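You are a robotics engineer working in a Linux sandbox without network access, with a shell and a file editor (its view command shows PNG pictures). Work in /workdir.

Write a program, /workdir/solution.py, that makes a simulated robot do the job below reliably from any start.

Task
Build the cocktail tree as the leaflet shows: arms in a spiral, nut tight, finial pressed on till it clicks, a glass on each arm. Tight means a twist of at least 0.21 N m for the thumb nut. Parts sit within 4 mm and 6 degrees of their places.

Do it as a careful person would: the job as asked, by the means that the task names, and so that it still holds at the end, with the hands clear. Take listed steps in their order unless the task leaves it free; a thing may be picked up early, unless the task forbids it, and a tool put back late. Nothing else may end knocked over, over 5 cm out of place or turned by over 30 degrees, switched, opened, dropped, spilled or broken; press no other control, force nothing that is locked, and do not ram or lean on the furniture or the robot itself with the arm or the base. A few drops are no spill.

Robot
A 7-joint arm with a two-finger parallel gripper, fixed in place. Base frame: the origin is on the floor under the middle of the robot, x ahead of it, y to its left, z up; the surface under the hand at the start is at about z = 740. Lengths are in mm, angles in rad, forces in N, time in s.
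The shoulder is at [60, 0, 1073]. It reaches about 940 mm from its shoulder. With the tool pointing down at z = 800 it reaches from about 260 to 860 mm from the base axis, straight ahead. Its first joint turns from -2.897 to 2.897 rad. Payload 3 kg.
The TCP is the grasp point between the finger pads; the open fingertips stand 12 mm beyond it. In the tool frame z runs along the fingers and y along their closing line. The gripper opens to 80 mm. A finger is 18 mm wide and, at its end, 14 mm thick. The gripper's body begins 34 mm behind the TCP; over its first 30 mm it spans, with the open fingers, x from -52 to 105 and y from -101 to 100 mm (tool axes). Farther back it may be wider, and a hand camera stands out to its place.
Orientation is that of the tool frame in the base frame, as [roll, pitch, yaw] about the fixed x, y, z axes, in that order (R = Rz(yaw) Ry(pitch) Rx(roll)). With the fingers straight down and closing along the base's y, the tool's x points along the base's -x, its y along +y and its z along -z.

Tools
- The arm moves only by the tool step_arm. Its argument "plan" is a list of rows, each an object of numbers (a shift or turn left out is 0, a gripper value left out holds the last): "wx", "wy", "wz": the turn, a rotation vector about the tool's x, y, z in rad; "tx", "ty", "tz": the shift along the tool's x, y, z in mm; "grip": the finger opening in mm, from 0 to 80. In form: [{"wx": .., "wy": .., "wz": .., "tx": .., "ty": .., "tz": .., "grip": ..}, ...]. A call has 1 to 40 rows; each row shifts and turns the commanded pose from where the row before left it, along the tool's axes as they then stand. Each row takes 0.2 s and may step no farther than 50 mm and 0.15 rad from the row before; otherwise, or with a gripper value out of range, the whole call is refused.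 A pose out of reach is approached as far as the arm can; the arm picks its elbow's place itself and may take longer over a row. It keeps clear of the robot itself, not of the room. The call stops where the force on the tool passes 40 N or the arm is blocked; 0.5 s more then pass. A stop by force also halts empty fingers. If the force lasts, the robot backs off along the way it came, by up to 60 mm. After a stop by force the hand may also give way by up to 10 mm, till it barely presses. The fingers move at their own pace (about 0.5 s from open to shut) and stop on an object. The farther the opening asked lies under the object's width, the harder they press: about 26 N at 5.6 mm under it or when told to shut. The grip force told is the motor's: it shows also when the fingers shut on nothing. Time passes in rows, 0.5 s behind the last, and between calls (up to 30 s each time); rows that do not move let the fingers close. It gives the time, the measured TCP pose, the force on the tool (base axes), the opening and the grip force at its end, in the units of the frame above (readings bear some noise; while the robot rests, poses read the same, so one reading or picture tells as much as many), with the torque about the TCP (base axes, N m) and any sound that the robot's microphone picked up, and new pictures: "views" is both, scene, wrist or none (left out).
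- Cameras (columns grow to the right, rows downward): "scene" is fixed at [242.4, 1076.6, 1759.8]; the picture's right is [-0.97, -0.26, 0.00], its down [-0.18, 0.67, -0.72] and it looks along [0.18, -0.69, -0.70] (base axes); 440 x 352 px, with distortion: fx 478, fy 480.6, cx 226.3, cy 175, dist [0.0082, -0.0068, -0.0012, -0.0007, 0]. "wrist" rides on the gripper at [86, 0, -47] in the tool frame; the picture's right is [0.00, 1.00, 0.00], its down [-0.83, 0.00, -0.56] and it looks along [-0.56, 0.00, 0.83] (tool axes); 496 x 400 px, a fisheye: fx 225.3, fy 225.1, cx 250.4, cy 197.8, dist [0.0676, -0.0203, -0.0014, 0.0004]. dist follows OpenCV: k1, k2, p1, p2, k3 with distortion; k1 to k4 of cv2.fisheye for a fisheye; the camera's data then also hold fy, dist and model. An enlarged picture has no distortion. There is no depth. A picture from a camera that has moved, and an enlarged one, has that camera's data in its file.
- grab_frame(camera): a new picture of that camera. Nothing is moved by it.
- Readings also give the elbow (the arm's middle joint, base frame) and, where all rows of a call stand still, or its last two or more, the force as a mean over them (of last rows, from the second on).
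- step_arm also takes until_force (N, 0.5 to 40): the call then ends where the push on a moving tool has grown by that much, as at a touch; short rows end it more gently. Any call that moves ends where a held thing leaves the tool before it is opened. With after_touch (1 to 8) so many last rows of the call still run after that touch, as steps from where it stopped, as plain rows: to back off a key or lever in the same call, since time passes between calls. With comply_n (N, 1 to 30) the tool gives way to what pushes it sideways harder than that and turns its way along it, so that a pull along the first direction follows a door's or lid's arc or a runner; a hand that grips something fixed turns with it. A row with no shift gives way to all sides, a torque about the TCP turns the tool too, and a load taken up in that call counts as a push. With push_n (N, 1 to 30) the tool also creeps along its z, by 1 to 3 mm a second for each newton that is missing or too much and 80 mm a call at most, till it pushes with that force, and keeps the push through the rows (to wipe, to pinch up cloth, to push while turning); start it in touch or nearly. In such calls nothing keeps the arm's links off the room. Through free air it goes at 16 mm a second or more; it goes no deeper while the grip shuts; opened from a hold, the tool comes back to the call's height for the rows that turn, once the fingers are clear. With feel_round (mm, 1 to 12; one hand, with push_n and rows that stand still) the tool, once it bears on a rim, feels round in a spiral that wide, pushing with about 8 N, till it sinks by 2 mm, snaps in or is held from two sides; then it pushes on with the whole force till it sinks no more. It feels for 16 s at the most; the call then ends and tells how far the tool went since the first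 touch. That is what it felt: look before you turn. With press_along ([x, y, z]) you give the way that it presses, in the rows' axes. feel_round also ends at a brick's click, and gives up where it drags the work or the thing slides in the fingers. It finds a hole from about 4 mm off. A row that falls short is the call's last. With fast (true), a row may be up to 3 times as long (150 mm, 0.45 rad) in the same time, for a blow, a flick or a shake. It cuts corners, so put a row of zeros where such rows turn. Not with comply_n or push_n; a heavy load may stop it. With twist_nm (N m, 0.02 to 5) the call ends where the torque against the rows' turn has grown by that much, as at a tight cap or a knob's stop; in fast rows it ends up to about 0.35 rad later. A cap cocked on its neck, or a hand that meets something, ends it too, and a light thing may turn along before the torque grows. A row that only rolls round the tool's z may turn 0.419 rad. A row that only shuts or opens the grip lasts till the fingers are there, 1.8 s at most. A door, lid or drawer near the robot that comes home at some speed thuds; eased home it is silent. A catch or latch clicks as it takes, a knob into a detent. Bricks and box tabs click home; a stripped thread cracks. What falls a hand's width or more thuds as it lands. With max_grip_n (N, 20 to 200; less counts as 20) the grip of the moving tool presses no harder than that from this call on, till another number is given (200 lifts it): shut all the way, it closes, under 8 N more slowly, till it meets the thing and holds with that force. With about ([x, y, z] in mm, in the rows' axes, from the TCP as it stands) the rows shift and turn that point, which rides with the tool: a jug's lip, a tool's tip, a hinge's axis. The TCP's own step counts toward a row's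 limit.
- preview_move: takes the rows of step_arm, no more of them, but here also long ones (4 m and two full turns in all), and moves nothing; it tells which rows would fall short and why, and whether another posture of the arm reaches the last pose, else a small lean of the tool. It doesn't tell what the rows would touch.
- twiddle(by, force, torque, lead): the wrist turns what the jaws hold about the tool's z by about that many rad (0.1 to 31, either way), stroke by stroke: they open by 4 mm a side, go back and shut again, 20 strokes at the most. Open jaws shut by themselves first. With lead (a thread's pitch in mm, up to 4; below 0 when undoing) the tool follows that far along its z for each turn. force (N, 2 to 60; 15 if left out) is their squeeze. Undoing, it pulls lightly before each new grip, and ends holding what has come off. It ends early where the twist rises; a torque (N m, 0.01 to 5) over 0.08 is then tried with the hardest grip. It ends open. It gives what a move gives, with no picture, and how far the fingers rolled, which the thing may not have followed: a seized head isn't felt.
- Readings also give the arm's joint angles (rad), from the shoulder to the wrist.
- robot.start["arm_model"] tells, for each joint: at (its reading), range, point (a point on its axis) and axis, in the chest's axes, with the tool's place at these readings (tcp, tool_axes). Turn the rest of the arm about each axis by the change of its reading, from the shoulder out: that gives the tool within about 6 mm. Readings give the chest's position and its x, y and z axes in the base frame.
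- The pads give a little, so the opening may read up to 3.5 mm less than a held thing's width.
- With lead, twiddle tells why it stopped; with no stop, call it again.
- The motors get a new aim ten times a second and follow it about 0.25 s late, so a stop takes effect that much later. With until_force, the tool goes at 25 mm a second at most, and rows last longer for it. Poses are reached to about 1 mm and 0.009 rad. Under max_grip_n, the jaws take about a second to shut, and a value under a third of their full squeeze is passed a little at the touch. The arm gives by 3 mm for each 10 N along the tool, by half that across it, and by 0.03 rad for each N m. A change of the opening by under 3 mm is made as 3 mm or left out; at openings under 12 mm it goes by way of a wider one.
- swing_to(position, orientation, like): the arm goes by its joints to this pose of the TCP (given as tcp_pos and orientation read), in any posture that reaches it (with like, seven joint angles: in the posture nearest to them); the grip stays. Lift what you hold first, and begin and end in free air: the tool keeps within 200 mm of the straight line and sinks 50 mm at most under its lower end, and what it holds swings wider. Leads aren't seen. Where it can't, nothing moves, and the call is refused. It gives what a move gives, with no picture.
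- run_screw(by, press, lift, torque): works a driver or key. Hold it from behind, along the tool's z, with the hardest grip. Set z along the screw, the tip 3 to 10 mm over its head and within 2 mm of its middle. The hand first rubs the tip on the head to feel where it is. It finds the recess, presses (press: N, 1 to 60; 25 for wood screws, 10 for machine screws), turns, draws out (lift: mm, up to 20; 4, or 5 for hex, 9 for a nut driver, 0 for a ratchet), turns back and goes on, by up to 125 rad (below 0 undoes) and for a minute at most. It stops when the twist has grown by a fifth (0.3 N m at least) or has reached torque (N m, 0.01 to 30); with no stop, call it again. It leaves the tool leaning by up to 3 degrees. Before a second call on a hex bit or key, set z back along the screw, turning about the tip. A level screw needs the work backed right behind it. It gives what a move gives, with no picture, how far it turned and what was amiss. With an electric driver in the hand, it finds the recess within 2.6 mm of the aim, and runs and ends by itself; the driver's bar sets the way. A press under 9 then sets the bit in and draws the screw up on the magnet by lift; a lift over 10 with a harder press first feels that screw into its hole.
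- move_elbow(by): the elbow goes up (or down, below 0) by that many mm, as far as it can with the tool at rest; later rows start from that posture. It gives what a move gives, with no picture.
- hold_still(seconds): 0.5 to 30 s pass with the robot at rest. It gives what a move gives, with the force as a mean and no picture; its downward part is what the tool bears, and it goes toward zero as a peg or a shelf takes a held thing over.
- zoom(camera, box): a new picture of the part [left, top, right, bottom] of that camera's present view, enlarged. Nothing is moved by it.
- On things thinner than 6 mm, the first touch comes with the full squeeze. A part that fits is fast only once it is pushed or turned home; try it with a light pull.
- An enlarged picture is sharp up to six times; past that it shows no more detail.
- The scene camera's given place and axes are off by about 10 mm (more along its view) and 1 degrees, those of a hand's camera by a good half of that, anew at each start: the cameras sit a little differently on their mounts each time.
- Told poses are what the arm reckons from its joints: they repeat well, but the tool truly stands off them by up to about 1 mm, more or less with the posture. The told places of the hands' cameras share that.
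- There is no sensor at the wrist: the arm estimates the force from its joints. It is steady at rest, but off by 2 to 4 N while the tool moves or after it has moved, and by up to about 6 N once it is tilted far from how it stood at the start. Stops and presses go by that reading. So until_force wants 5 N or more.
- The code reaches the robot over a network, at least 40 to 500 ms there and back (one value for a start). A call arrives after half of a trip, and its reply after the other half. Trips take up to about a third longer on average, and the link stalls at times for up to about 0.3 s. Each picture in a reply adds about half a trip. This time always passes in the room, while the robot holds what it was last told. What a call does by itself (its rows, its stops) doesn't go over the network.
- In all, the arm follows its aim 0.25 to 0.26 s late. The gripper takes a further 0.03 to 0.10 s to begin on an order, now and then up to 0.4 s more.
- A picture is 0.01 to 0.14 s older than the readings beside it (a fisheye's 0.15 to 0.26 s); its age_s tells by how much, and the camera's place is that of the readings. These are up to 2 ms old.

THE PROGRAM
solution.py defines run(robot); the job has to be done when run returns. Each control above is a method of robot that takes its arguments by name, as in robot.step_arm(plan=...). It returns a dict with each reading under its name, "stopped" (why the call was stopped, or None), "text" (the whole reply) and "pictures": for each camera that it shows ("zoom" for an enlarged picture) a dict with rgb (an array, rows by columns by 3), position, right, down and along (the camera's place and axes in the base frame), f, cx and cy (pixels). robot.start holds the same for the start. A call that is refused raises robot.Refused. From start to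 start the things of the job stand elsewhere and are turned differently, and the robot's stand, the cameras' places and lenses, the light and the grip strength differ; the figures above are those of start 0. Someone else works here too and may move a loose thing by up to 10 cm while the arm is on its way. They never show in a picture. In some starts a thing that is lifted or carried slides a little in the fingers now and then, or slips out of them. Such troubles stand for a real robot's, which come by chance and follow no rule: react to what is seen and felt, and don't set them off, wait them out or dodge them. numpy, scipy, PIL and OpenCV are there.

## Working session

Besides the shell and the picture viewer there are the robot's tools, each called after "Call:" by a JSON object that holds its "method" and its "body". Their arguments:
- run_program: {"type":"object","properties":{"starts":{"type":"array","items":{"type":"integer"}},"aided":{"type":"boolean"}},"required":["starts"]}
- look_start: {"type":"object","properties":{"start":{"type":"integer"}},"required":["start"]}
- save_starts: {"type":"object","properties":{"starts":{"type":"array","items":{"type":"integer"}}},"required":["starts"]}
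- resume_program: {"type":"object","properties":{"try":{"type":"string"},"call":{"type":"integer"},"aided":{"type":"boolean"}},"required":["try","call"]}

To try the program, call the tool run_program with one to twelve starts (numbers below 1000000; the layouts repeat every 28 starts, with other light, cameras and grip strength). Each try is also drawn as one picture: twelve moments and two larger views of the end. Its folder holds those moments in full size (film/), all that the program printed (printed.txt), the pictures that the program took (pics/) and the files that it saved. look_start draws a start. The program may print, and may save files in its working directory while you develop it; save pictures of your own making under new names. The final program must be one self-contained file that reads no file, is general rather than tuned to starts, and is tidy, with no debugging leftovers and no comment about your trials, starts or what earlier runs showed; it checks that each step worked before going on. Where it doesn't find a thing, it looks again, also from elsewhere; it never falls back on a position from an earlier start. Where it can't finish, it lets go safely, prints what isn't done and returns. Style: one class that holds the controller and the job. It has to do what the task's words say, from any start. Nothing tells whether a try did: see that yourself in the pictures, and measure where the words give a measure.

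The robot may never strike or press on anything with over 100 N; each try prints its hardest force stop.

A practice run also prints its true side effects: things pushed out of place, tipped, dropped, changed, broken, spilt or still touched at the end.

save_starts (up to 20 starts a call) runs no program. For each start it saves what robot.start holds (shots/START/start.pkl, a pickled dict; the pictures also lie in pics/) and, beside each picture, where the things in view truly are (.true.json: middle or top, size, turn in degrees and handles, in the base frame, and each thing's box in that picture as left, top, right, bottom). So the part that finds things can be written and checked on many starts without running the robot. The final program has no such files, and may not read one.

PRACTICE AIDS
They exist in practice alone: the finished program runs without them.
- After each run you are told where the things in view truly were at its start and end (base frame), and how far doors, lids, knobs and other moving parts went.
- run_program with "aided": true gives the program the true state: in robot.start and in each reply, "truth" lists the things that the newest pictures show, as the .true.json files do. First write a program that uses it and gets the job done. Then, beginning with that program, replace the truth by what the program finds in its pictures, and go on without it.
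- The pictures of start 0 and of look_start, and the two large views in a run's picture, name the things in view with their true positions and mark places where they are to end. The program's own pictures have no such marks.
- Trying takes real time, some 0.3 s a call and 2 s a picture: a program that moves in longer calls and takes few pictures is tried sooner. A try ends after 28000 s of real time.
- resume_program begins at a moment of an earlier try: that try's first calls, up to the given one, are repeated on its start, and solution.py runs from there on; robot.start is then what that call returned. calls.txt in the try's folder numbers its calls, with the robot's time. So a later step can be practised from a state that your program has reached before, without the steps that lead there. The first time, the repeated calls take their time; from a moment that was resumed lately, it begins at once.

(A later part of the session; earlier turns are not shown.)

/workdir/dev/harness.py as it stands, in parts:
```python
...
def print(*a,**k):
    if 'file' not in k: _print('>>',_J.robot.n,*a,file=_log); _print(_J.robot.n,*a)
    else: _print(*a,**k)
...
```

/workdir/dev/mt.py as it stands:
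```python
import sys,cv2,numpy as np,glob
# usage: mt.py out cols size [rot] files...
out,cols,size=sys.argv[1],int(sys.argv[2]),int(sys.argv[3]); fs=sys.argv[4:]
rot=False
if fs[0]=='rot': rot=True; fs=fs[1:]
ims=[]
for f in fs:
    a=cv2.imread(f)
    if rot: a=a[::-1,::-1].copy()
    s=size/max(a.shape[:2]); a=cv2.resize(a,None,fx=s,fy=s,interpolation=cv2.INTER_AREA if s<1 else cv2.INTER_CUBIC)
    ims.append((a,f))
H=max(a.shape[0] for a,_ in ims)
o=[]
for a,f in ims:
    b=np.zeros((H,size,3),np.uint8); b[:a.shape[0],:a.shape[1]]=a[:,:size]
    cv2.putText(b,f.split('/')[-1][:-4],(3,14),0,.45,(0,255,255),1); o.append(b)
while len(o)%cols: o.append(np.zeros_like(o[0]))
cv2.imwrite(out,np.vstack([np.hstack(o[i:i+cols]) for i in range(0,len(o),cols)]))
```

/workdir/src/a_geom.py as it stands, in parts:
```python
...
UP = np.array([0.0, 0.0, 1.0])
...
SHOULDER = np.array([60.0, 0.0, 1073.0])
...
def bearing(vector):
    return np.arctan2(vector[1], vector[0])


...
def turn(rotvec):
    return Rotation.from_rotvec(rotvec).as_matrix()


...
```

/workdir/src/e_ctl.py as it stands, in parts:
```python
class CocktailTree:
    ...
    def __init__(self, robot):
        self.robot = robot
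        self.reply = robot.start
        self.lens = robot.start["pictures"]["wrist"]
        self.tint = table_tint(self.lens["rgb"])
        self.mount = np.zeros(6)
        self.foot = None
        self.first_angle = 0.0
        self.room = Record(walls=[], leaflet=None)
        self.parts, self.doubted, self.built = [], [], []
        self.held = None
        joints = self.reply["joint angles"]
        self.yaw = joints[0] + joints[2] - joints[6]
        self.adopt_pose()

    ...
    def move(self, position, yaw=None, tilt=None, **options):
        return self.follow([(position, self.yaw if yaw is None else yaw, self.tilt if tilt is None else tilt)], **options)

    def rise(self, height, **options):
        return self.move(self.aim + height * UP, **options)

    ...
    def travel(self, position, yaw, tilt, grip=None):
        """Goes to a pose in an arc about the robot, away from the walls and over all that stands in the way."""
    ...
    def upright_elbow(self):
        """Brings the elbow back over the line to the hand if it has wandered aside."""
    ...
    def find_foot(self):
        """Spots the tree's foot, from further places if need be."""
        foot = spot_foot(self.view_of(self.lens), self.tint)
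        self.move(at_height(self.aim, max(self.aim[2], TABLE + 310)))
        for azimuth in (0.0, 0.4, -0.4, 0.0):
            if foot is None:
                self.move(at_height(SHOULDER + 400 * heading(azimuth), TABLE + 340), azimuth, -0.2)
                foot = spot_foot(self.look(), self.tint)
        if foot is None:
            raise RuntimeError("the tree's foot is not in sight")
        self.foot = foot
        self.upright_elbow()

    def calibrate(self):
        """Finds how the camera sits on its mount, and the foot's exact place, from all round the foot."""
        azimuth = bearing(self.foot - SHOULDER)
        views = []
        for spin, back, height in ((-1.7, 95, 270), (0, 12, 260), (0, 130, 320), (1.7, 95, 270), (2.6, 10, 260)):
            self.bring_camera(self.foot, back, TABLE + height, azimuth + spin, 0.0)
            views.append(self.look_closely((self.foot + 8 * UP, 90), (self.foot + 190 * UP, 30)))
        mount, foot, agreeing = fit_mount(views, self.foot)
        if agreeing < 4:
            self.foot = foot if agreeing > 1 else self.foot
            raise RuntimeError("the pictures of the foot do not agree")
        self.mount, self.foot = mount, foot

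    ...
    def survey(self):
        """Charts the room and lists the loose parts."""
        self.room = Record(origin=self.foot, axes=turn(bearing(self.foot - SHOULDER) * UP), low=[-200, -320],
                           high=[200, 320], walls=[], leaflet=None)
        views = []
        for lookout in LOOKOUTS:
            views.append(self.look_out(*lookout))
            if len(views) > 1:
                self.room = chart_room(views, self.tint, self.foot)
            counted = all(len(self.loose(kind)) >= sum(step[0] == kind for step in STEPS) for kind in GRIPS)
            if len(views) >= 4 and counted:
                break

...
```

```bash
                self.persist(action)
            for step in STEPS:
                self.persist(self.do_step, *step)
            print("The cocktail tree is built.")
        except RuntimeError as setback:
            missing = ", ".join(f"{kind} {tier + 1}" for kind, tier in STEPS if (kind, tier) not in self.built)
            print(f"Stopped, as {setback}. Not done: {missing}.")


def run(robot):
    CocktailTree(robot).build()
EOF
cat >> src/d_room.py <<'EOF'
def hook_place(arm, yaw, tilt):
    """Where the TCP goes for the shut fingertips to stand in an arm's cup."""
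    cup = arm.place + ARM_SPAN * heading(arm.angle)
    return cup - 12 * np.sin(tilt) * heading(yaw) + (3.5 + fingertip_height(tilt)) * UP


EOF
cat > dev/harness.py <<'EOF'


# ===== dev harness
import pickle, base64, os, time, sys
np.set_printoptions(suppress=True,precision=2,linewidth=200)
os.makedirs('fits',exist_ok=True)
_log=open('log.txt','w',buffering=1)
def L(*a): print(*a,file=_log)
_STD=('time_s','tcp_pos','orientation','ft_force','moment','finger_gap','grip_force','joint angles','elbow','chest','joints allow','mean force')
class Spy:
    def __init__(s,r,n=0): s._r=r; s.n=n; s.start=r.start; s.Refused=r.Refused
    def __getattr__(s,k):
        f=getattr(s._r,k)
        def g(**kw):
            try: r=f(**kw)
            except s.Refused as e:
                L('REFUSED',k,e); raise
            s.n+=1
            if k not in('zoom','grab_frame','preview_move'):
                fr=sys._getframe(1); names=[]
                while fr and len(names)<9:
                    names.append(fr.f_code.co_name); fr=fr.f_back
                names=[n for n in names if n not in('call','follow','move','persist','build','run','do_step','w','<module>','custom')][:3]
                ex=[l for l in r['text'].split('\n') if l and not l.startswith(_STD)]
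                L(f"{s.n} t{r['time_s']:.0f} {'<'.join(names)} p{r['tcp_pos']} F{r['ft_force']} Mz{r['moment'][2]} g{r['finger_gap']} q3={r['joint angles'][2]:.2f} q7={r['joint angles'][6]:.2f}",r['stopped'] or '',ex or '')
            return r
        return g
def _draw(view,items,text='',size=420):
    im=view.rgb.astype(np.uint8); P=[]
    for outline,o,A in items:
        e=seen_edges(view,outline,o,A); P.append(project(view,o+e[:,:3]@A.T))
    P=np.vstack(P); k=size/max(im.shape[:2])
    im=cv2.resize(im,None,fx=k,fy=k,interpolation=cv2.INTER_AREA)
    for p in ((P+.5)*k-.5).clip(-1e3,1e3): cv2.circle(im,(int(p[0]*16),int(p[1]*16)),12,(0,255,255),-1,cv2.LINE_AA,4)
    cv2.putText(im,text,(3,28),0,.45,(255,255,0),1); return im[:,:,::-1]
_locate=locate; _J=None; _best={}
def locate(views,outline,origin,axes,ranges,*a,**k):
    r=_locate(views,outline,origin,axes,ranges,*a,**k)
    name=getattr(outline,'__name__','x').replace('_outline',''); key=(_J.robot.n,name)
    if r.share>=_best.get(key,-1):
        _best[key]=r.share
        d=(r.origin-origin)@axes; w=Rotation.from_matrix(axes.T@r.axes).as_rotvec()
        L(f'   fit {_J.robot.n} {name} {sys._getframe(1).f_code.co_name} share {r.share:.2f} at {r.origin} d{d} w{np.round(w*57.3,1)}')
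        cv2.imwrite(f'fits/{_J.robot.n:03d}_{name}.jpg',_draw(views[0],[(outline,r.origin,r.axes)],f'{r.share:.2f} {np.round(d,1)}'))
        if KEEP:
            v=dict(vars(views[0])); v['rgb']=cv2.imencode('.png',v['rgb'].astype(np.uint8))[1]; v.pop('tone')
            pickle.dump((v,origin,axes,ranges,a,k),open(f'fits/{_J.robot.n:03d}_{name}.pkl','wb'))
    return r
def _state(j): return {k:v for k,v in vars(j).items() if k not in('robot',)}
_persist=CocktailTree.persist
def _p(self,action,*a):
    L('==',self.robot.n,action.__name__,a)
    pickle.dump(_state(self),open(f'state_{self.robot.n}.pkl','wb'))
    if STOP and (action.__name__,*a)==STOP: raise SystemExit
    r=_persist(self,action,*a)
    if action.__name__=='survey':
        L('mount',self.mount*[1,1,1,57,57,57],'foot',self.foot,'first',np.degrees(self.first_angle),'room',self.room.low,self.room.high,np.degrees(bearing(self.room.axes[:,0])),self.room.walls,self.room.leaflet)
        L([(p.kind,*np.round(p.place[:2]).astype(int).tolist(),round(float(p.score),2)) for p in self.parts])
    return r
CocktailTree.persist=_p
_print=print
def print(*a,**k):
    if 'file' not in k: _print('>>',_J.robot.n,*a,file=_log); _print(_J.robot.n,*a)
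    else: _print(*a,**k)
def run(robot):
    global _J
    try:
        if STATE is None:
            _J=CocktailTree(Spy(robot)); _J.build()
        else:
            _J=CocktailTree.__new__(CocktailTree); vars(_J).update(pickle.loads(base64.b64decode(STATE))); _J.robot=Spy(robot,CALL)
            custom(_J)
    except SystemExit: pass
def custom(j):
    for step in STEPS:
        if step not in j.built: j.persist(j.do_step,*step)
EOF
cat > dev/mk.py <<'EOF'
# usage: mk.py final | mk.py [stop=expr] [from=try:call] [custom=file] [keep=0]
import sys,base64,glob
src=''.join(open(f).read().rstrip('\n')+'\n\n\n' for f in sorted(glob.glob('/workdir/src/?_*.py'))).rstrip('\n')+'\n'
while '\n\n\n\n' in src: src=src.replace('\n\n\n\n','\n\n\n')
if sys.argv[1:]!=['final']:
    o=dict(a.split('=',1) for a in sys.argv[1:])
    src+=open('/workdir/dev/harness.py').read()+f"STOP={o.get('stop')}\nKEEP={o.get('keep',1)}\n"
    if 'from' in o:
        t,c=o['from'].split(':'); f=glob.glob(f'/workdir/runs/{t}*/state_{c}.pkl')[0]
        src+=f"CALL={c}\nSTATE={base64.b64encode(open(f,'rb').read())!r}\n"
    else: src+="STATE=None\n"
    if 'custom' in o: src+=open(o['custom']).read()
open('/workdir/solution.py','w').write(src); compile(src,'s','exec')
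EOF
python3 dev/mk.py "stop=('do_step','nut',5)"; python3 -m pyflakes solution.py 2>&1 | head; wc -l solution.py
```

```text
python3.13: No module named pyflakes
1361 solution.py
```

Call:
{"method": "run_program", "body": {"starts": [0]}}

```text
start 0: the program crashed; ended at 1 s after 1 calls; force stops 0; side effects: none; picture: runs/011_start0/film.png
truly, at the start (base frame, mm): tree arm middle [506.0, 488.0, 746.0], turned -107.0 degrees; banded shooter glass middle [408.0, -235.0, 768.0], turned 66.0 degrees; tree spacer middle [352.0, -143.0, 747.0], turned -42.0 degrees; tree arm middle [495.0, 315.0, 746.0], turned -116.0 degrees; banded shooter glass middle [647.0, -388.0, 768.0], turned -94.0 degrees; tree spacer middle [307.0, -76.0, 747.0], turned 42.0 degrees; tree arm middle [384.0, 93.0, 746.0], turned -125.0 degrees; banded shooter glass middle [384.0, -351.0, 768.0], turned 40.0 degrees; tree spacer middle [331.0, -35.0, 747.0], turned 144.0 degrees; tree arm middle [654.0, 409.0, 746.0], turned -37.0 degrees; banded shooter glass middle [539.0, -375.0, 768.0], turned 145.0 degrees; tree spacer middle [516.0, -447.0, 747.0], turned 134.0 degrees; tree arm middle [746.0, 257.0, 746.0], turned 17.0 degrees; banded shooter glass middle [643.0, -538.0, 768.0], turned -81.0 degrees; tree spacer middle [573.0, -313.0, 747.0], turned 126.0 degrees; tree arm middle [655.0, 105.0, 746.0], turned 52.0 degrees
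truly, at the end (base frame, mm): tree arm middle [506.0, 488.0, 746.0], turned -107.0 degrees; banded shooter glass middle [408.0, -235.0, 768.0], turned 66.0 degrees; tree spacer middle [352.0, -143.0, 747.0], turned -42.0 degrees; tree arm middle [495.0, 315.0, 746.0], turned -116.0 degrees; banded shooter glass middle [647.0, -388.0, 768.0], turned -94.0 degrees; tree spacer middle [307.0, -76.0, 747.0], turned 42.0 degrees; tree arm middle [384.0, 93.0, 746.0], turned -125.0 degrees; banded shooter glass middle [384.0, -351.0, 768.0], turned 40.0 degrees; tree spacer middle [331.0, -35.0, 747.0], turned 144.0 degrees; tree arm middle [654.0, 409.0, 746.0], turned -37.0 degrees; banded shooter glass middle [539.0, -375.0, 768.0], turned 145.0 degrees; tree spacer middle [516.0, -447.0, 747.0], turned 134.0 degrees; tree arm middle [746.0, 257.0, 746.0], turned 17.0 degrees; banded shooter glass middle [643.0, -538.0, 768.0], turned -81.0 degrees; tree spacer middle [573.0, -313.0, 747.0], turned 126.0 degrees; tree arm middle [655.0, 105.0, 746.0], turned 52.0 degrees
Traceback (most recent call last):
  File "solution.py", line 1351, in run
    _J=CocktailTree(Spy(robot)); _J.build()
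                                 ~~~~~~~~^^
  File "solution.py", line 1272, in build
    self.persist(action)
    ~~~~~~~~~~~~^^^^^^^^
  File "solution.py", line 1337, in _p
    r=_persist(self,action,*a)
  File "solution.py", line 1262, in persist
    return action(*arguments)
  File "solution.py", line 935, in calibrate
    self.bring_camera(self.foot, back, TABLE + height, azimuth + spin, 0.0)
    ~~~~~~~~~~~~~~~~~^^^^^^^^^^^^^^^^^^^^^^^^^^^^^^^^^^^^^^^^^^^^^^^^^^^^^^
  File "solution.py", line 891, in bring_camera
    self.travel(at_height(point - back * heading(yaw) - hand_axes(yaw, tilt) @ CAMERA_PLACE, z), yaw, tilt)
    ~~~~~~~~~~~^^^^^^^^^^^^^^^^^^^^^^^^^^^^^^^^^^^^^^^^^^^^^^^^^^^^^^^^^^^^^^^^^^^^^^^^^^^^^^^^^^^^^^^^^^^^
  File "solution.py", line 825, in travel
    if i in (0, count) or (room_gaps(self.room, balls).min() > 25 and span < REACH):
                           ~~~~~~~~~^^^^^^^^^^^^^^^^^^
  File "solution.py", line 674, in room_gaps
    local = (balls[:, :3] - room.origin) @ room.axes
                            ^^^^^^^^^^^
AttributeError: 'types.SimpleNamespace' object has no attribute 'origin'
```

```bash
cd /workdir; python3 - <<'EOF'
e=open('src/e_ctl.py').read()
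e=e.replace('''        self.foot = None
        self.first_angle = 0.0
        self.room = Record(walls=[], leaflet=None)
''','''        self.foot = self.room = None
        self.first_angle = 0.0
''')
e=e.replace('''        self.foot = foot
        self.upright_elbow()
''','''        self.foot = foot
        self.room = Record(origin=foot, axes=turn(bearing(foot - SHOULDER) * UP), low=[-200, -320], high=[200, 320],
                           walls=[], leaflet=None)
        self.upright_elbow()
''')
e=e.replace('''        self.room = Record(origin=self.foot, axes=turn(bearing(self.foot - SHOULDER) * UP), low=[-200, -320],
                           high=[200, 320], walls=[], leaflet=None)
        views = []''','''        views = []''')
open('src/e_ctl.py','w').write(e)
EOF
python3 dev/mk.py "stop=('do_step','nut',5)"
```

```text
(no output)
```

Call:
{"method": "run_program", "body": {"starts": [0]}}

```text
start 0: the program ran to its end; ended at 213 s after 100 calls; force stops 0; side effects: none; picture: runs/012_start0/film.png
truly, at the start (base frame, mm): tree arm middle [506.0, 488.0, 746.0], turned -107.0 degrees; banded shooter glass middle [408.0, -235.0, 768.0], turned 66.0 degrees; tree spacer middle [352.0, -143.0, 747.0], turned -42.0 degrees; tree arm middle [495.0, 315.0, 746.0], turned -116.0 degrees; banded shooter glass middle [647.0, -388.0, 768.0], turned -94.0 degrees; tree spacer middle [307.0, -76.0, 747.0], turned 42.0 degrees; tree arm middle [384.0, 93.0, 746.0], turned -125.0 degrees; banded shooter glass middle [384.0, -351.0, 768.0], turned 40.0 degrees; tree spacer middle [331.0, -35.0, 747.0], turned 144.0 degrees; tree arm middle [654.0, 409.0, 746.0], turned -37.0 degrees; banded shooter glass middle [539.0, -375.0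, 768.0], turned 145.0 degrees; tree spacer middle [516.0, -447.0, 747.0], turned 134.0 degrees; tree arm middle [746.0, 257.0, 746.0], turned 17.0 degrees; banded shooter glass middle [643.0, -538.0, 768.0], turned -81.0 degrees; tree spacer middle [573.0, -313.0, 747.0], turned 126.0 degrees; tree arm middle [655.0, 105.0, 746.0], turned 52.0 degrees
truly, at the end (base frame, mm): tree arm middle [506.0, 488.0, 746.0], turned -107.0 degrees; banded shooter glass middle [408.0, -235.0, 768.0], turned 66.0 degrees; tree spacer middle [352.0, -143.0, 747.0], turned -42.0 degrees; tree arm middle [495.0, 315.0, 746.0], turned -116.0 degrees; banded shooter glass middle [647.0, -388.0, 768.0], turned -94.0 degrees; tree spacer middle [307.0, -76.0, 747.0], turned 42.0 degrees; tree arm middle [460.0, -38.0, 774.0], turned -165.0 degrees; banded shooter glass middle [384.0, -351.0, 768.0], turned 40.0 degrees; tree spacer middle [331.0, -35.0, 747.0], turned 144.0 degrees; tree arm middle [654.0, 409.0, 746.0], turned -37.0 degrees; banded shooter glass middle [539.0, -375.0, 768.0], turned 145.0 degrees; tree spacer middle [516.0, -447.0, 747.0], turned 134.0 degrees; tree arm middle [746.0, 257.0, 746.0], turned 17.0 degrees; banded shooter glass middle [643.0, -538.0, 768.0], turned -81.0 degrees; tree spacer middle [573.0, -313.0, 747.0], turned 126.0 degrees; tree arm middle [655.0, 105.0, 746.0], turned 52.0 degrees
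42 Trying again: the fingers missed the finial.
75 Trying again: the spacer is not where it seemed.
80 Trying again: the arm was stopped on its way.
85 Trying again: the arm was stopped on its way.
90 Trying again: the arm was stopped on its way.
95 Trying again: the arm was stopped on its way.
100 Stopped, as the arm was stopped on its way. Not done: spacer 1, arm 2, spacer 2, arm 3, spacer 3, arm 4, spacer 4, arm 5, spacer 5, arm 6, nut 6, finial 6, glass 1, glass 2, glass 3, glass 4, glass 5, glass 6.
```

```bash
cd /workdir; cut -c1-260 runs/012_start0/log.txt | sed -n '1,125p'
```

```text
== 0 find_foot ()
1 t1 find_foot<_p p[544.9, -65.7, 1051.6] F[-0.2, 0.2, 0.2] Mz0.03 g80.1 q3=-0.24 q7=-0.10  
== 1 calibrate ()
2 t6 travel<bring_camera<calibrate p[509.6, -22.5, 1009.8] F[0.2, 2.2, 0.7] Mz-0.24 g80.1 q3=-0.03 q7=1.72  
4 t11 travel<bring_camera<calibrate p[581.2, -37.1, 999.9] F[0.2, 0.8, 1.8] Mz0.05 g80.1 q3=-0.12 q7=-0.01  
6 t14 travel<bring_camera<calibrate p[462.9, -28.2, 1059.8] F[-1.3, 1.1, -0.2] Mz0.05 g80.1 q3=-0.10 q7=0.04  
8 t18 travel<bring_camera<calibrate p[508.3, -40.4, 1009.3] F[-1.1, 1.3, 1.4] Mz0.14 g80.1 q3=-0.37 q7=-1.65  
10 t22 travel<bring_camera<calibrate p[445.3, 11.6, 999.5] F[0.2, 0.4, 0.0] Mz-0.07 g80.1 q3=-0.43 q7=-2.32  
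   fit 11 foot fit_mount share 0.92 at [501.24 -27.85 730.09] d[-6.56  3.55 -9.91] w[-0.  0.  0.]
   fit 11 stud fit_mount share 0.78 at [502.88 -27.69 730.11] d[1.64 0.17 0.02] w[ 0.  0. -0.]
   fit 11 foot fit_mount share 0.99 at [510.48 -29.71 729.83] d[  2.69   1.7  -10.17] w[-0.  0.  0.]
   fit 11 stud fit_mount share 0.95 at [511.01 -28.81 730.33] d[0.52 0.89 0.5 ] w[-0. -0.  0.]
   fit 11 stud fit_mount share 0.98 at [511.33 -29.77 729.3 ] d[ 0.71  0.94 -0.51] w[-0.  0. -0.]
   fit 11 foot fit_mount share 0.99 at [506.41 -19.38 730.1 ] d[-1.38 12.03 -9.9 ] w[0. 0. 0.]
== 11 read_hexagon ()
12 t25 travel<bring_camera<read_hexagon p[445.7, 18.1, 1010.2] F[1.3, 0.7, 1.2] Mz-0.05 g80.1 q3=-0.32 q7=-2.16  
   fit 13 stud read_hexagon share 0.92 at [507.09 -25.3  740.  ] d[-0.23 -0.27  0.  ] w[ 0. -0.  0.]
   fit 13 hexagon read_hexagon share 0.87 at [507.01 -25.29 740.  ] d[-0.08  0.    0.  ] w[-0.  -0.  14.9]
== 13 survey ()
14 t29 travel<look_out<survey p[476.0, 101.3, 1049.6] F[-0.3, 0.1, 1.0] Mz0.14 g80.1 q3=0.04 q7=-1.02  
16 t37 travel<look_out<survey p[459.1, -158.7, 1050.8] F[1.4, 3.6, 0.4] Mz0.25 g80.1 q3=-0.23 q7=1.05  
18 t45 travel<look_out<survey p[648.9, 336.3, 1049.3] F[0.0, 1.2, -0.7] Mz-0.06 g80.1 q3=0.28 q7=-0.63  
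20 t54 travel<look_out<survey p[460.8, -423.9, 1051.6] F[0.8, 2.4, -1.5] Mz0.19 g80.1 q3=-0.46 q7=0.78  
22 t61 travel<look_out<survey p[708.6, 202.7, 1049.8] F[-0.5, 1.7, -0.2] Mz-0.05 g80.1 q3=0.12 q7=0.00  
24 t68 travel<look_out<survey p[614.2, -394.0, 1050.8] F[-0.8, 1.6, -1.4] Mz0.14 g80.1 q3=-0.22 q7=0.15  
26 t75 travel<look_out<survey p[446.5, 332.9, 1050.3] F[-0.9, 1.0, 1.2] Mz0.01 g80.1 q3=0.30 q7=0.80  
28 t82 travel<look_out<survey p[275.9, -304.7, 1050.6] F[-0.4, 1.4, -0.1] Mz0.05 g80.1 q3=-0.45 q7=-0.40  
30 t88 travel<look_out<survey p[381.0, 9.0, 1050.5] F[-1.6, 1.2, 0.9] Mz0.02 g80.1 q3=0.02 q7=0.21  
32 t96 travel<look_out<survey p[603.0, -50.9, 1051.3] F[1.0, 0.9, -0.8] Mz0.03 g80.1 q3=-0.29 q7=-2.66  
mount [  3.02   2.62 -10.39   0.03   0.36  -0.09] foot [507.32 -25.03 740.  ] first 194.87128502054077 room [-240.4  -598.85] [456.98 596.91] -14.96877288818357 [(array([1., 0., 0.]), np.float64(456.98187593844926)), (array([-0., -1., -0.]), np.float64(598.849
[('finial', 544, -247, 1.0), ('arm', 411, 134, 0.87), ('arm', 623, 64, 0.87), ('arm', 613, 440, 0.86), ('arm', 520, 537, 0.86), ('arm', 514, 358, 0.85), ('arm', 700, 240, 0.84), ('nut', 432, -527, 1.0), ('spacer', 328, -35, 1.0), ('spacer', 572, -313, 1.0), ('
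== 33 make_room ()
34 t103 travel<reach_for<make_room p[543.1, -247.7, 916.3] F[0.9, 1.4, 0.1] Mz0.06 g54.0 q3=-0.46 q7=-2.94  
36 t106 travel<reach_for<make_room p[541.2, -245.0, 821.8] F[0.8, 3.1, -0.4] Mz-0.06 g54.0 q3=-0.38 q7=-3.06  
   fit 37 ball locate_part share 0.85 at [ 543.27 -248.66  755.96] d[ 2.03 -3.39  0.06] w[-0.  0.  0.]
   fit 37 finial <genexpr> share 0.96 at [ 543.37 -248.69  756.02] d[ 0.09 -0.02 -0.07] w[8.4 0.6 0. ]
38 t108 descend<grab<make_room p[542.6, -249.1, 802.0] F[-0.3, 2.5, -0.7] Mz-0.03 g54.0 q3=-0.37 q7=-2.98  
39 t111 lower_to<descend<grab p[543.1, -248.6, 761.2] F[-0.4, 1.0, -0.5] Mz-0.06 g54.0 q3=-0.31 q7=-3.04  
40 t112 descend<grab<make_room p[543.6, -248.7, 755.6] F[-0.4, 0.6, 0.2] Mz-0.05 g54.0 q3=-0.30 q7=-3.04  
41 t114 set_grip<grab<make_room p[543.4, -248.6, 755.5] F[-0.3, 0.6, 0.2] Mz-0.06 g38.4 q3=-0.30 q7=-3.04  
42 t116 set_grip<grab<make_room p[543.4, -248.6, 755.5] F[-0.3, 0.7, 0.1] Mz-0.07 g54.3 q3=-0.30 q7=-3.04  
>> 42 Trying again: the fingers missed the finial.
43 t118 rise<recover<_p p[542.7, -248.2, 920.8] F[-0.4, 2.0, -0.9] Mz-0.14 g54.3 q3=-0.53 q7=-2.84  
== 44 do_step ('arm', 0)
45 t124 travel<reach_for<take p[379.3, 87.4, 915.7] F[0.1, 0.9, -0.5] Mz0.02 g30.5 q3=-0.08 q7=-0.91  
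47 t127 travel<reach_for<take p[381.1, 89.1, 820.3] F[-0.3, 0.8, -0.5] Mz0.02 g30.5 q3=-0.30 q7=-1.61  
   fit 48 arm locate_part share 0.91 at [412.55 133.93 740.77] d[ 1.15 -0.97  0.77] w[ 0.  -0.   0.7]
49 t129 descend<grab<take p[380.3, 88.0, 801.0] F[-0.5, 1.6, 1.0] Mz0.04 g30.5 q3=-0.25 q7=-1.89  
50 t132 lower_to<descend<grab p[380.7, 88.0, 759.6] F[1.1, 0.6, -0.8] Mz-0.16 g30.5 q3=-0.23 q7=-2.27  
51 t133 descend<grab<take p[380.0, 88.1, 755.3] F[1.2, 1.5, 0.9] Mz0.0 g30.5 q3=-0.24 q7=-2.30  
52 t135 set_grip<grab<take p[379.9, 88.0, 755.2] F[1.2, 1.4, 0.8] Mz-0.01 g7.3 q3=-0.24 q7=-2.30  
53 t139 travel<bring_camera<sight_stud p[582.0, -5.6, 983.8] F[0.7, 0.3, -2.0] Mz0.09 g7.3 q3=-0.15 q7=-0.33  
   fit 54 stud sight_stud share 0.89 at [507.47 -24.74 740.  ] d[ 0.15  0.28 -0.  ] w[-0.  0.  0.]
   fit 55 arm look_in_hand share 0.94 at [635.87   9.38 969.51] d[ 0.41 -0.86  1.02] w[ 0.1 -0.1 -0.2]
56 t142 over_stud<fit_arm<_p p[453.0, -39.9, 982.7] F[0.8, 1.5, 0.1] Mz0.06 g7.3 q3=-0.19 q7=-0.36  
57 t143 align<over_stud<fit_arm p[453.0, -39.6, 958.8] F[-0.6, 1.0, -1.0] Mz0.03 g7.3 q3=-0.20 q7=-0.38  
58 t144 align<over_stud<fit_arm p[453.1, -40.0, 957.8] F[-0.6, 1.0, -1.2] Mz0.08 g7.3 q3=-0.20 q7=-0.38  
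59 t146 align<over_stud<fit_arm p[454.2, -39.4, 958.1] F[-0.7, 0.9, -1.1] Mz0.02 g7.3 q3=-0.20 q7=-0.38  
60 t147 align<over_stud<fit_arm p[453.2, -39.9, 958.6] F[0.7, 0.6, -1.5] Mz0.07 g7.3 q3=-0.20 q7=-0.38  
61 t149 lower_to<sink<fit_arm p[453.5, -40.6, 927.3] F[0.3, 0.5, -0.9] Mz-0.01 g7.3 q3=-0.22 q7=-0.41  
   fit 62 arm look_in_hand share 0.91 at [507.93 -25.86 913.16] d[-0.42  0.38 -0.07] w[-0. -0.  0.]
63 t151 align<fit_arm<_p p[452.3, -39.7, 928.3] F[0.0, 1.6, -1.5] Mz-0.13 g7.3 q3=-0.21 q7=-0.40  
64 t152 align<fit_arm<_p p[453.3, -39.3, 927.9] F[0.1, 1.4, -1.1] Mz-0.15 g7.3 q3=-0.21 q7=-0.40  
65 t154 align<fit_arm<_p p[453.2, -39.3, 928.0] F[0.2, 1.4, -1.2] Mz-0.14 g7.3 q3=-0.21 q7=-0.40  
66 t155 lower_to<sink<fit_arm p[452.8, -39.7, 914.2] F[-0.5, 2.1, -1.2] Mz0.11 g7.3 q3=-0.23 q7=-0.42  
   fit 67 arm look_in_hand share 0.92 at [507.27 -24.97 900.42] d[-0.04 -0.04  0.36] w[ 0.   0.1 -0. ]
68 t162 lower_to<sink<fit_arm p[453.1, -39.1, 784.0] F[2.6, 2.4, 1.5] Mz0.11 g7.3 q3=0.20 q7=-1.41  
69 t164 set_grip<release<fit_arm p[453.0, -39.3, 783.9] F[-0.9, 0.6, -0.7] Mz0.05 g30.2 q3=0.20 q7=-1.42  
70 t166 rise<fit_arm<_p p[452.1, -39.9, 842.2] F[0.9, 1.4, -1.4] Mz-0.01 g30.2 q3=-0.22 q7=-0.83  
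   fit 71 arm is_seated share 0.85 at [507.78 -24.54 771.28] d[-0.36 -0.12  2.28] w[0.  2.5 0.1]
== 71 do_step ('spacer', 0)
72 t170 travel<reach_for<take p[607.5, 59.8, 914.7] F[-0.9, 1.2, 1.3] Mz-0.01 g45.4 q3=-0.08 q7=-0.14  
74 t174 travel<reach_for<take p[609.2, 60.1, 821.2] F[-0.3, 1.1, -0.2] Mz0.0 g45.4 q3=-0.07 q7=-0.14  
   fit 75 spacer locate_part share 0.36 at [616.71  63.   740.04] d[9.61 3.52 0.04] w[ 0. -0. -0.]
>> 75 Trying again: the spacer is not where it seemed.
76 t177 rise<recover<_p p[607.5, 59.3, 919.3] F[-1.7, 1.4, 0.1] Mz-0.02 g45.4 q3=-0.08 q7=-0.14  
78 t183 travel<reach_for<take p[327.1, -34.5, 913.7] F[0.5, 2.0, 1.1] Mz-0.06 g45.4 q3=-1.10 q7=0.04  
80 t186 travel<reach_for<take p[326.2, -37.0, 913.6] F[0.7, 2.0, 0.4] Mz-0.07 g45.4 q3=-1.10 q7=0.03  ["out of reach, approached as far as the arm can: row 3 (row 3: the arm would meet the robot's body; short by 32.0 mm and 0.0 rad)"]
>> 80 Trying again: the arm was stopped on its way.
81 t187 rise<recover<_p p[326.0, -36.8, 920.0] F[-0.1, 2.2, 0.2] Mz-0.09 g45.4 q3=-1.07 q7=0.02  
83 t190 travel<reach_for<take p[325.9, -36.9, 914.8] F[-1.2, 0.8, 0.4] Mz0.12 g45.4 q3=-1.09 q7=0.03  
85 t193 travel<reach_for<take p[326.5, -38.0, 913.8] F[-1.0, 0.4, 0.5] Mz0.1 g45.4 q3=-1.10 q7=0.02  ["out of reach, approached as far as the arm can: row 3 (row 3: the arm would meet the robot's body; short by 31.0 mm and 0.0 rad)"]
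>> 85 Trying again: the arm was stopped on its way.
86 t194 rise<recover<_p p[326.2, -37.7, 919.6] F[-0.1, -0.3, -1.7] Mz0.07 g45.4 q3=-1.07 q7=0.02  
88 t197 travel<reach_for<take p[326.3, -36.9, 914.9] F[0.1, 0.0, -0.1] Mz-0.11 g45.4 q3=-1.09 q7=0.04  
90 t200 travel<reach_for<take p[326.3, -36.8, 912.0] F[-0.5, 0.1, -0.3] Mz-0.12 g45.4 q3=-1.10 q7=0.04  ["out of reach, approached as far as the arm can: row 3 (row 3: the arm would meet the robot's body; short by 30.0 mm and 0.0 rad)"]
>> 90 Trying again: the arm was stopped on its way.
91 t201 rise<recover<_p p[326.3, -36.8, 920.6] F[0.2, 1.4, -2.2] Mz-0.02 g45.4 q3=-1.07 q7=0.02  
93 t204 travel<reach_for<take p[326.6, -37.7, 915.5] F[0.9, 1.6, -0.6] Mz0.05 g45.4 q3=-1.09 q7=0.02  
95 t206 travel<reach_for<take p[326.7, -37.6, 913.8] F[0.5, 1.6, -0.5] Mz0.04 g45.4 q3=-1.10 q7=0.03  ["out of reach, approached as far as the arm can: row 3 (row 3: the arm would meet the robot's body; short by 31.0 mm and 0.0 rad)"]
>> 95 Trying again: the arm was stopped on its way.
96 t208 rise<recover<_p p[326.2, -37.9, 920.7] F[-0.5, 1.2, -2.5] Mz0.08 g45.4 q3=-1.07 q7=0.02  
98 t210 travel<reach_for<take p[325.4, -38.8, 914.9] F[1.1, 2.2, -1.3] Mz0.11 g45.4 q3=-1.09 q7=0.02  
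100 t213 travel<reach_for<take p[326.9, -38.3, 912.4] F[0.5, 2.6, -1.7] Mz0.03 g45.4 q3=-1.11 q7=0.03  ["out of reach, approached as far as the arm can: row 3 (row 3: the arm would meet the robot's body; short by 30.0 mm and 0.0 rad)"]
>> 100 Stopped, as the arm was stopped on its way. Not done: spacer 1, arm 2, spacer 2, arm 3, spacer 3, arm 4, spacer 4, arm 5, spacer 5, arm 6, nut 6, finial 6, glass 1, glass 2, glass 3, glass 4, glass 5, glass 6.
```

```bash
cd /workdir; ls runs/012_start0/film runs/012_start0/fits | head -50; grep -A1 '^mount' runs/012_start0/log.txt | cut -c250-1200; python3 dev/mt.py v/a.png 4 330 runs/012_start0/fits/{037_finial,048_arm,054_stud,055_arm,062_arm,067_arm,071_arm,075_spacer}.jpg
```

```text
runs/012_start0/film:
00_0s.png
01_11s.png
02_37s.png
03_54s.png
04_75s.png
05_88s.png
06_108s.png
07_124s.png
08_147s.png
09_164s.png
10_194s.png
11_213s.png

runs/012_start0/fits:
011_foot.jpg
011_foot.pkl
011_stud.jpg
011_stud.pkl
013_hexagon.jpg
013_hexagon.pkl
013_stud.jpg
013_stud.pkl
037_ball.jpg
037_ball.pkl
037_finial.jpg
037_finial.pkl
048_arm.jpg
048_arm.pkl
054_stud.jpg
054_stud.pkl
055_arm.jpg
055_arm.pkl
062_arm.jpg
062_arm.pkl
067_arm.jpg
067_arm.pkl
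071_arm.jpg
071_arm.pkl
075_spacer.jpg
075_spacer.pkl
t64(598.8498783687895))] (np.float64(203.60196503983485), np.float64(-208.84987836878952), np.float64(211.15012163121048))
3, 1.0), ('spacer', 514, -447, 1.0), ('spacer', 304, -77, 1.0), ('spacer', 350, -143, 1.0), ('finial', 372, 491, 0.65), ('finial', 261, 59, 0.59), ('glass', 644, -389, 0.89), ('finial', 332, 313, 0.57), ('finial', 706, -245, 0.57), ('finial', 210, -395, 0.55), ('finial', 844, 41, 0.53), ('finial', 803, -21, 0.52), ('glass', 407, -235, 0.82), ('finial', 48, -139, 0.51), ('finial', 360, -365, 0.5), ('finial', 188, 323, 0.5), ('finial', 76, -153, 0.49), ('finial', 4, -137, 0.49), ('glass', 538, -375, 0.79), ('finial', 707, -215, 0.48), ('finial', 780, -147, 0.47), ('finial', 689, -275, 0.45), ('finial', 798, 41, 0.44), ('finial', 947, -253, 0.44), ('glass', 640, -537, 0.74), ('finial', 95, -197, 0.43), ('finial', -53, -271, 0.42), ('finial', 180, -385, 0.42), ('finial', 774, 79, 0.4), ('finial', 196, 277, 0.37)]
```

View /workdir/v/a.png

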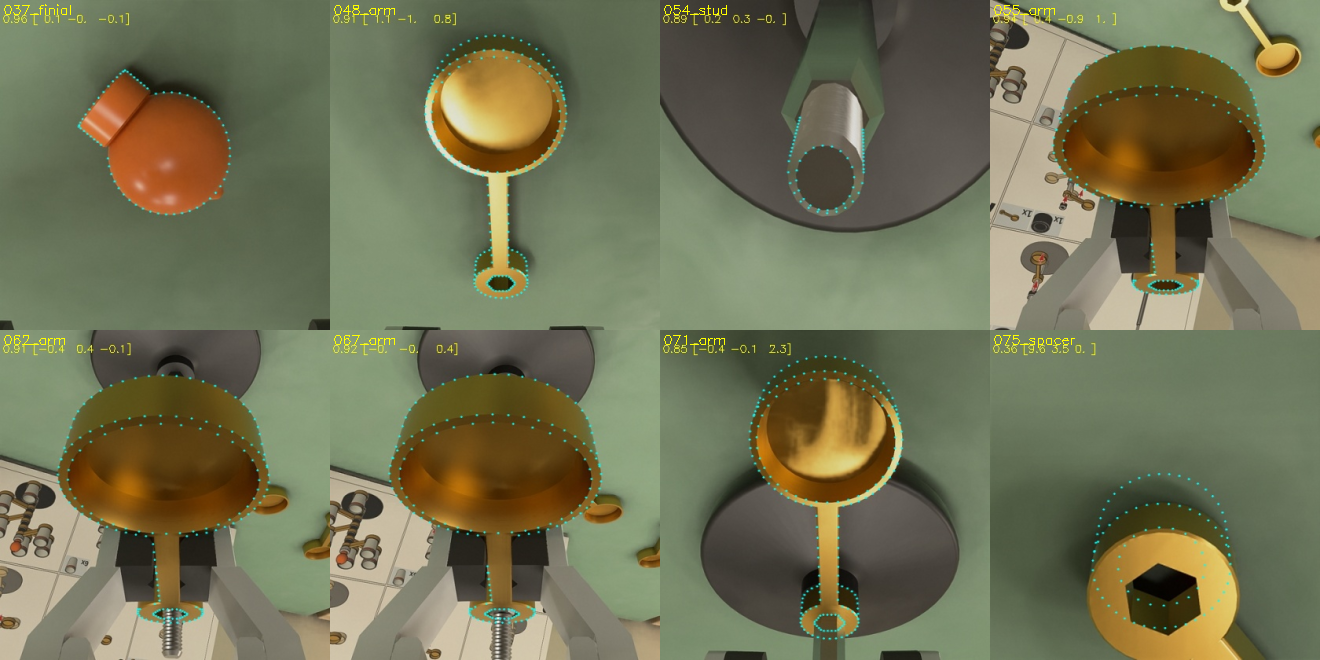

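View /workdir/runs/012_start0/film.png

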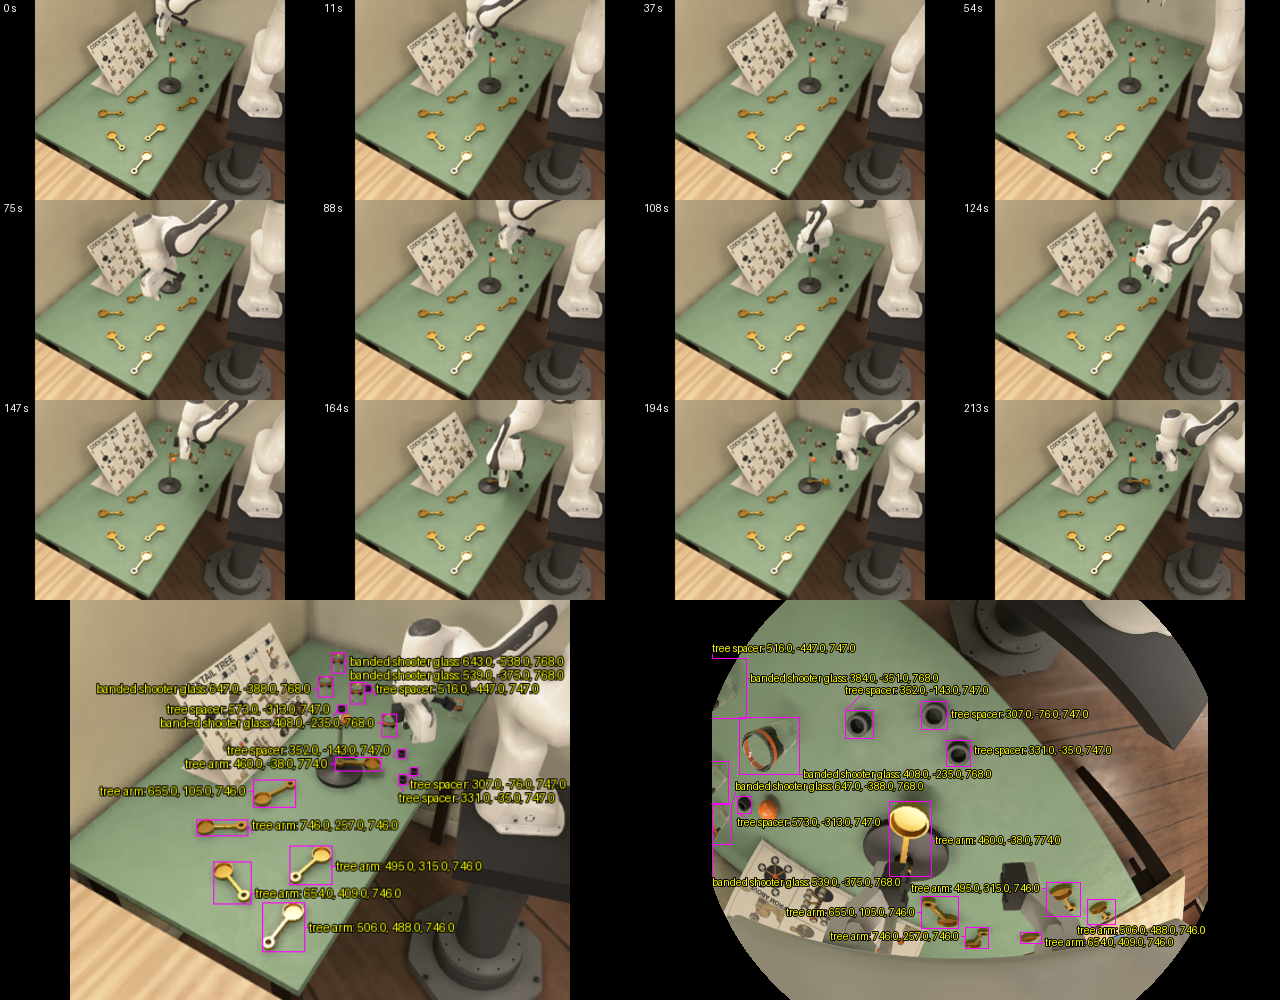

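```bash
cd /workdir; cat > dev/c1.py <<'EOF'
def custom(j):
    def say(t): print(t,j.reply['tcp_pos'],j.reply['joint angles'],j.reply['elbow'],round(j.yaw,2),round(j.tilt,2),[l for l in j.reply['text'].split('\n') if 'reach' in l])
    say('s')
    j.parts=[p for p in j.parts if p.kind!='finial' or p.score>.9]
    j.travel(np.array([607,60,915.]),0,0); say('a')
    j.travel(np.array([450,0,915.]),0,0); say('b')
    j.travel(np.array([380,-20,915.]),0,0); say('c')
    j.travel(np.array([328,-35,915.]),0,0); say('d')
    j.rise(-95); say('e')
    j.upright_elbow(); say('f')
    j.move([328,-35,820.]); say('g')
    j.move([328,-35,775.]); say('h')
    j.move([304,-77,775.]); say('i')
    j.rise(140); say('j')
    j.move([304,-77,915.],1.5); say('k')
    j.rise(-140); say('l')
    j.rise(140); say('m')
    j.move([304,-77,915.],3.); say('n')
    j.rise(-140); say('o')
EOF
python3 dev/mk.py from=012:71 custom=dev/c1.py
```

```text
(no output)
```

Call:
{"method": "resume_program", "body": {"try": "012_start0", "call": 71}}

```text
start 0: the program ran to its end; ended at 201 s after 15 calls; force stops 0; side effects: none; picture: runs/013_start0/film.png
truly, at the start (base frame, mm): tree arm middle [506.0, 488.0, 746.0], turned -107.0 degrees; banded shooter glass middle [408.0, -235.0, 768.0], turned 66.0 degrees; tree spacer middle [352.0, -143.0, 747.0], turned -42.0 degrees; tree arm middle [495.0, 315.0, 746.0], turned -116.0 degrees; banded shooter glass middle [647.0, -388.0, 768.0], turned -94.0 degrees; tree spacer middle [307.0, -76.0, 747.0], turned 42.0 degrees; tree arm middle [384.0, 93.0, 746.0], turned -125.0 degrees; banded shooter glass middle [384.0, -351.0, 768.0], turned 40.0 degrees; tree spacer middle [331.0, -35.0, 747.0], turned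 144.0 degrees; tree arm middle [654.0, 409.0, 746.0], turned -37.0 degrees; banded shooter glass middle [539.0, -375.0, 768.0], turned 145.0 degrees; tree spacer middle [516.0, -447.0, 747.0], turned 134.0 degrees; tree arm middle [746.0, 257.0, 746.0], turned 17.0 degrees; banded shooter glass middle [643.0, -538.0, 768.0], turned -81.0 degrees; tree spacer middle [573.0, -313.0, 747.0], turned 126.0 degrees; tree arm middle [655.0, 105.0, 746.0], turned 52.0 degrees
truly, at the end (base frame, mm): tree arm middle [506.0, 488.0, 746.0], turned -107.0 degrees; banded shooter glass middle [408.0, -235.0, 768.0], turned 66.0 degrees; tree spacer middle [352.0, -143.0, 747.0], turned -42.0 degrees; tree arm middle [495.0, 315.0, 746.0], turned -116.0 degrees; banded shooter glass middle [647.0, -388.0, 768.0], turned -94.0 degrees; tree spacer middle [307.0, -76.0, 747.0], turned 42.0 degrees; tree arm middle [460.0, -38.0, 774.0], turned -165.0 degrees; banded shooter glass middle [384.0, -351.0, 768.0], turned 40.0 degrees; tree spacer middle [331.0, -35.0, 747.0], turned 144.0 degrees; tree arm middle [654.0, 409.0, 746.0], turned -37.0 degrees; banded shooter glass middle [539.0, -375.0, 768.0], turned 145.0 degrees; tree spacer middle [516.0, -447.0, 747.0], turned 134.0 degrees; tree arm middle [746.0, 257.0, 746.0], turned 17.0 degrees; banded shooter glass middle [643.0, -538.0, 768.0], turned -81.0 degrees; tree spacer middle [573.0, -313.0, 747.0], turned 126.0 degrees; tree arm middle [655.0, 105.0, 746.0], turned 52.0 degrees
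71 s [452.1, -39.9, 842.2] [0.216, 0.063, -0.218, 2.813, 0.585, 0.105, -0.834] [162.1, 3.8, 1383.0] 0.26 0.18 []
72 a [606.1, 60.0, 914.6] [0.185, 0.227, -0.077, 2.217, 0.024, 0.7, 0.096] [210.0, 22.0, 1362.1] 0.0 0.0 []
73 b [448.2, 0.1, 914.4] [0.122, -0.188, -0.129, 2.754, -0.045, 0.576, 0.037] [82.0, -8.2, 1399.1] 0.0 0.0 []
74 c [378.2, -20.3, 914.2] [0.058, -0.414, -0.148, 2.965, -0.11, 0.586, 0.016] [9.3, -15.1, 1395.1] 0.0 0.0 []
75 d [325.9, -35.3, 914.3] [0.677, -1.002, -1.1, 3.033, -1.047, 1.054, 0.571] [-85.8, -210.9, 1275.0] 0.0 0.0 []
76 e [326.1, -35.3, 914.4] [0.675, -1.0, -1.1, 3.033, -1.045, 1.054, 0.569] [-85.8, -210.9, 1275.0] -0.0 0.0 ["out of reach, approached as far as the arm can: row 1 (row 1: the arm would meet the robot's body; short by 32.0 mm and 0.0 rad)"]
77 f [325.5, -35.5, 914.1] [-0.944, -1.014, 1.11, 3.033, 1.052, 1.063, -0.833] [-25.8, 245.1, 1270.9] 0.0 0.0 []
78 g [328.6, -35.0, 820.3] [-1.286, -0.761, 1.635, 2.974, 1.459, 0.764, -1.045] [77.0, 236.0, 1298.0] 0.0 0.0 []
79 h [329.2, -35.1, 774.9] [-1.545, -0.775, 1.943, 2.897, 1.686, 0.714, -1.196] [130.1, 244.0, 1277.9] 0.0 0.0 []
80 i [304.1, -77.1, 775.7] [-1.646, -0.805, 1.925, 2.941, 1.731, 0.752, -1.372] [156.0, 241.0, 1272.0] 0.0 0.0 []
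81 j [306.4, -77.6, 845.2] [-1.3, -1.29, 1.597, 3.032, 1.566, 1.286, -1.185] [57.9, 315.0, 1159.0] -0.0 0.0 ['out of reach, approached as far as the arm can: row 3 (row 3: joint 4 at its end (1 is at the shoulder); short by 35.0 mm and 0.0 rad)']
82 k [303.6, -76.8, 914.3] [-1.258, -1.499, 1.312, 3.033, 1.309, 1.529, -2.658] [40.1, 323.1, 1117.0] 1.5 0.0 []
83 l [305.6, -77.5, 880.0] [-1.3, -1.723, 1.539, 3.03, 1.55, 1.735, -2.686] [56.0, 323.1, 1028.0] 1.5 0.01 ['out of reach, approached as far as the arm can: row 2 (row 2: joint 2, 4 at its end (1 is at the shoulder); short by 35.0 mm and 0.0 rad)']
84 m [304.8, -76.3, 1020.2] [-1.321, -1.497, 0.908, 2.897, 0.909, 1.648, -2.628] [45.9, 318.0, 1147.0] 1.5 0.01 []
85 n [305.5, -76.1, 941.2] [-1.124, -1.215, 1.058, 3.03, 1.021, 1.278, -3.644] [2.9, 284.9, 1221.0] 2.62 0.01 ['out of reach, approached as far as the arm can: row 10 (row 10: joint 4, 7 at its end (1 is at the shoulder); short by 9.0 mm and 0.122 rad)']
86 o [307.7, -76.5, 930.0] [-1.131, -1.178, 1.098, 3.033, 1.058, 1.234, -3.648] [7.9, 281.9, 1229.0] 2.62 0.01 ['out of reach, approached as far as the arm can: row 1 (row 1: joint 4, 7 at its end (1 is at the shoulder); short by 24.0 mm and 0.0 rad)']
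```

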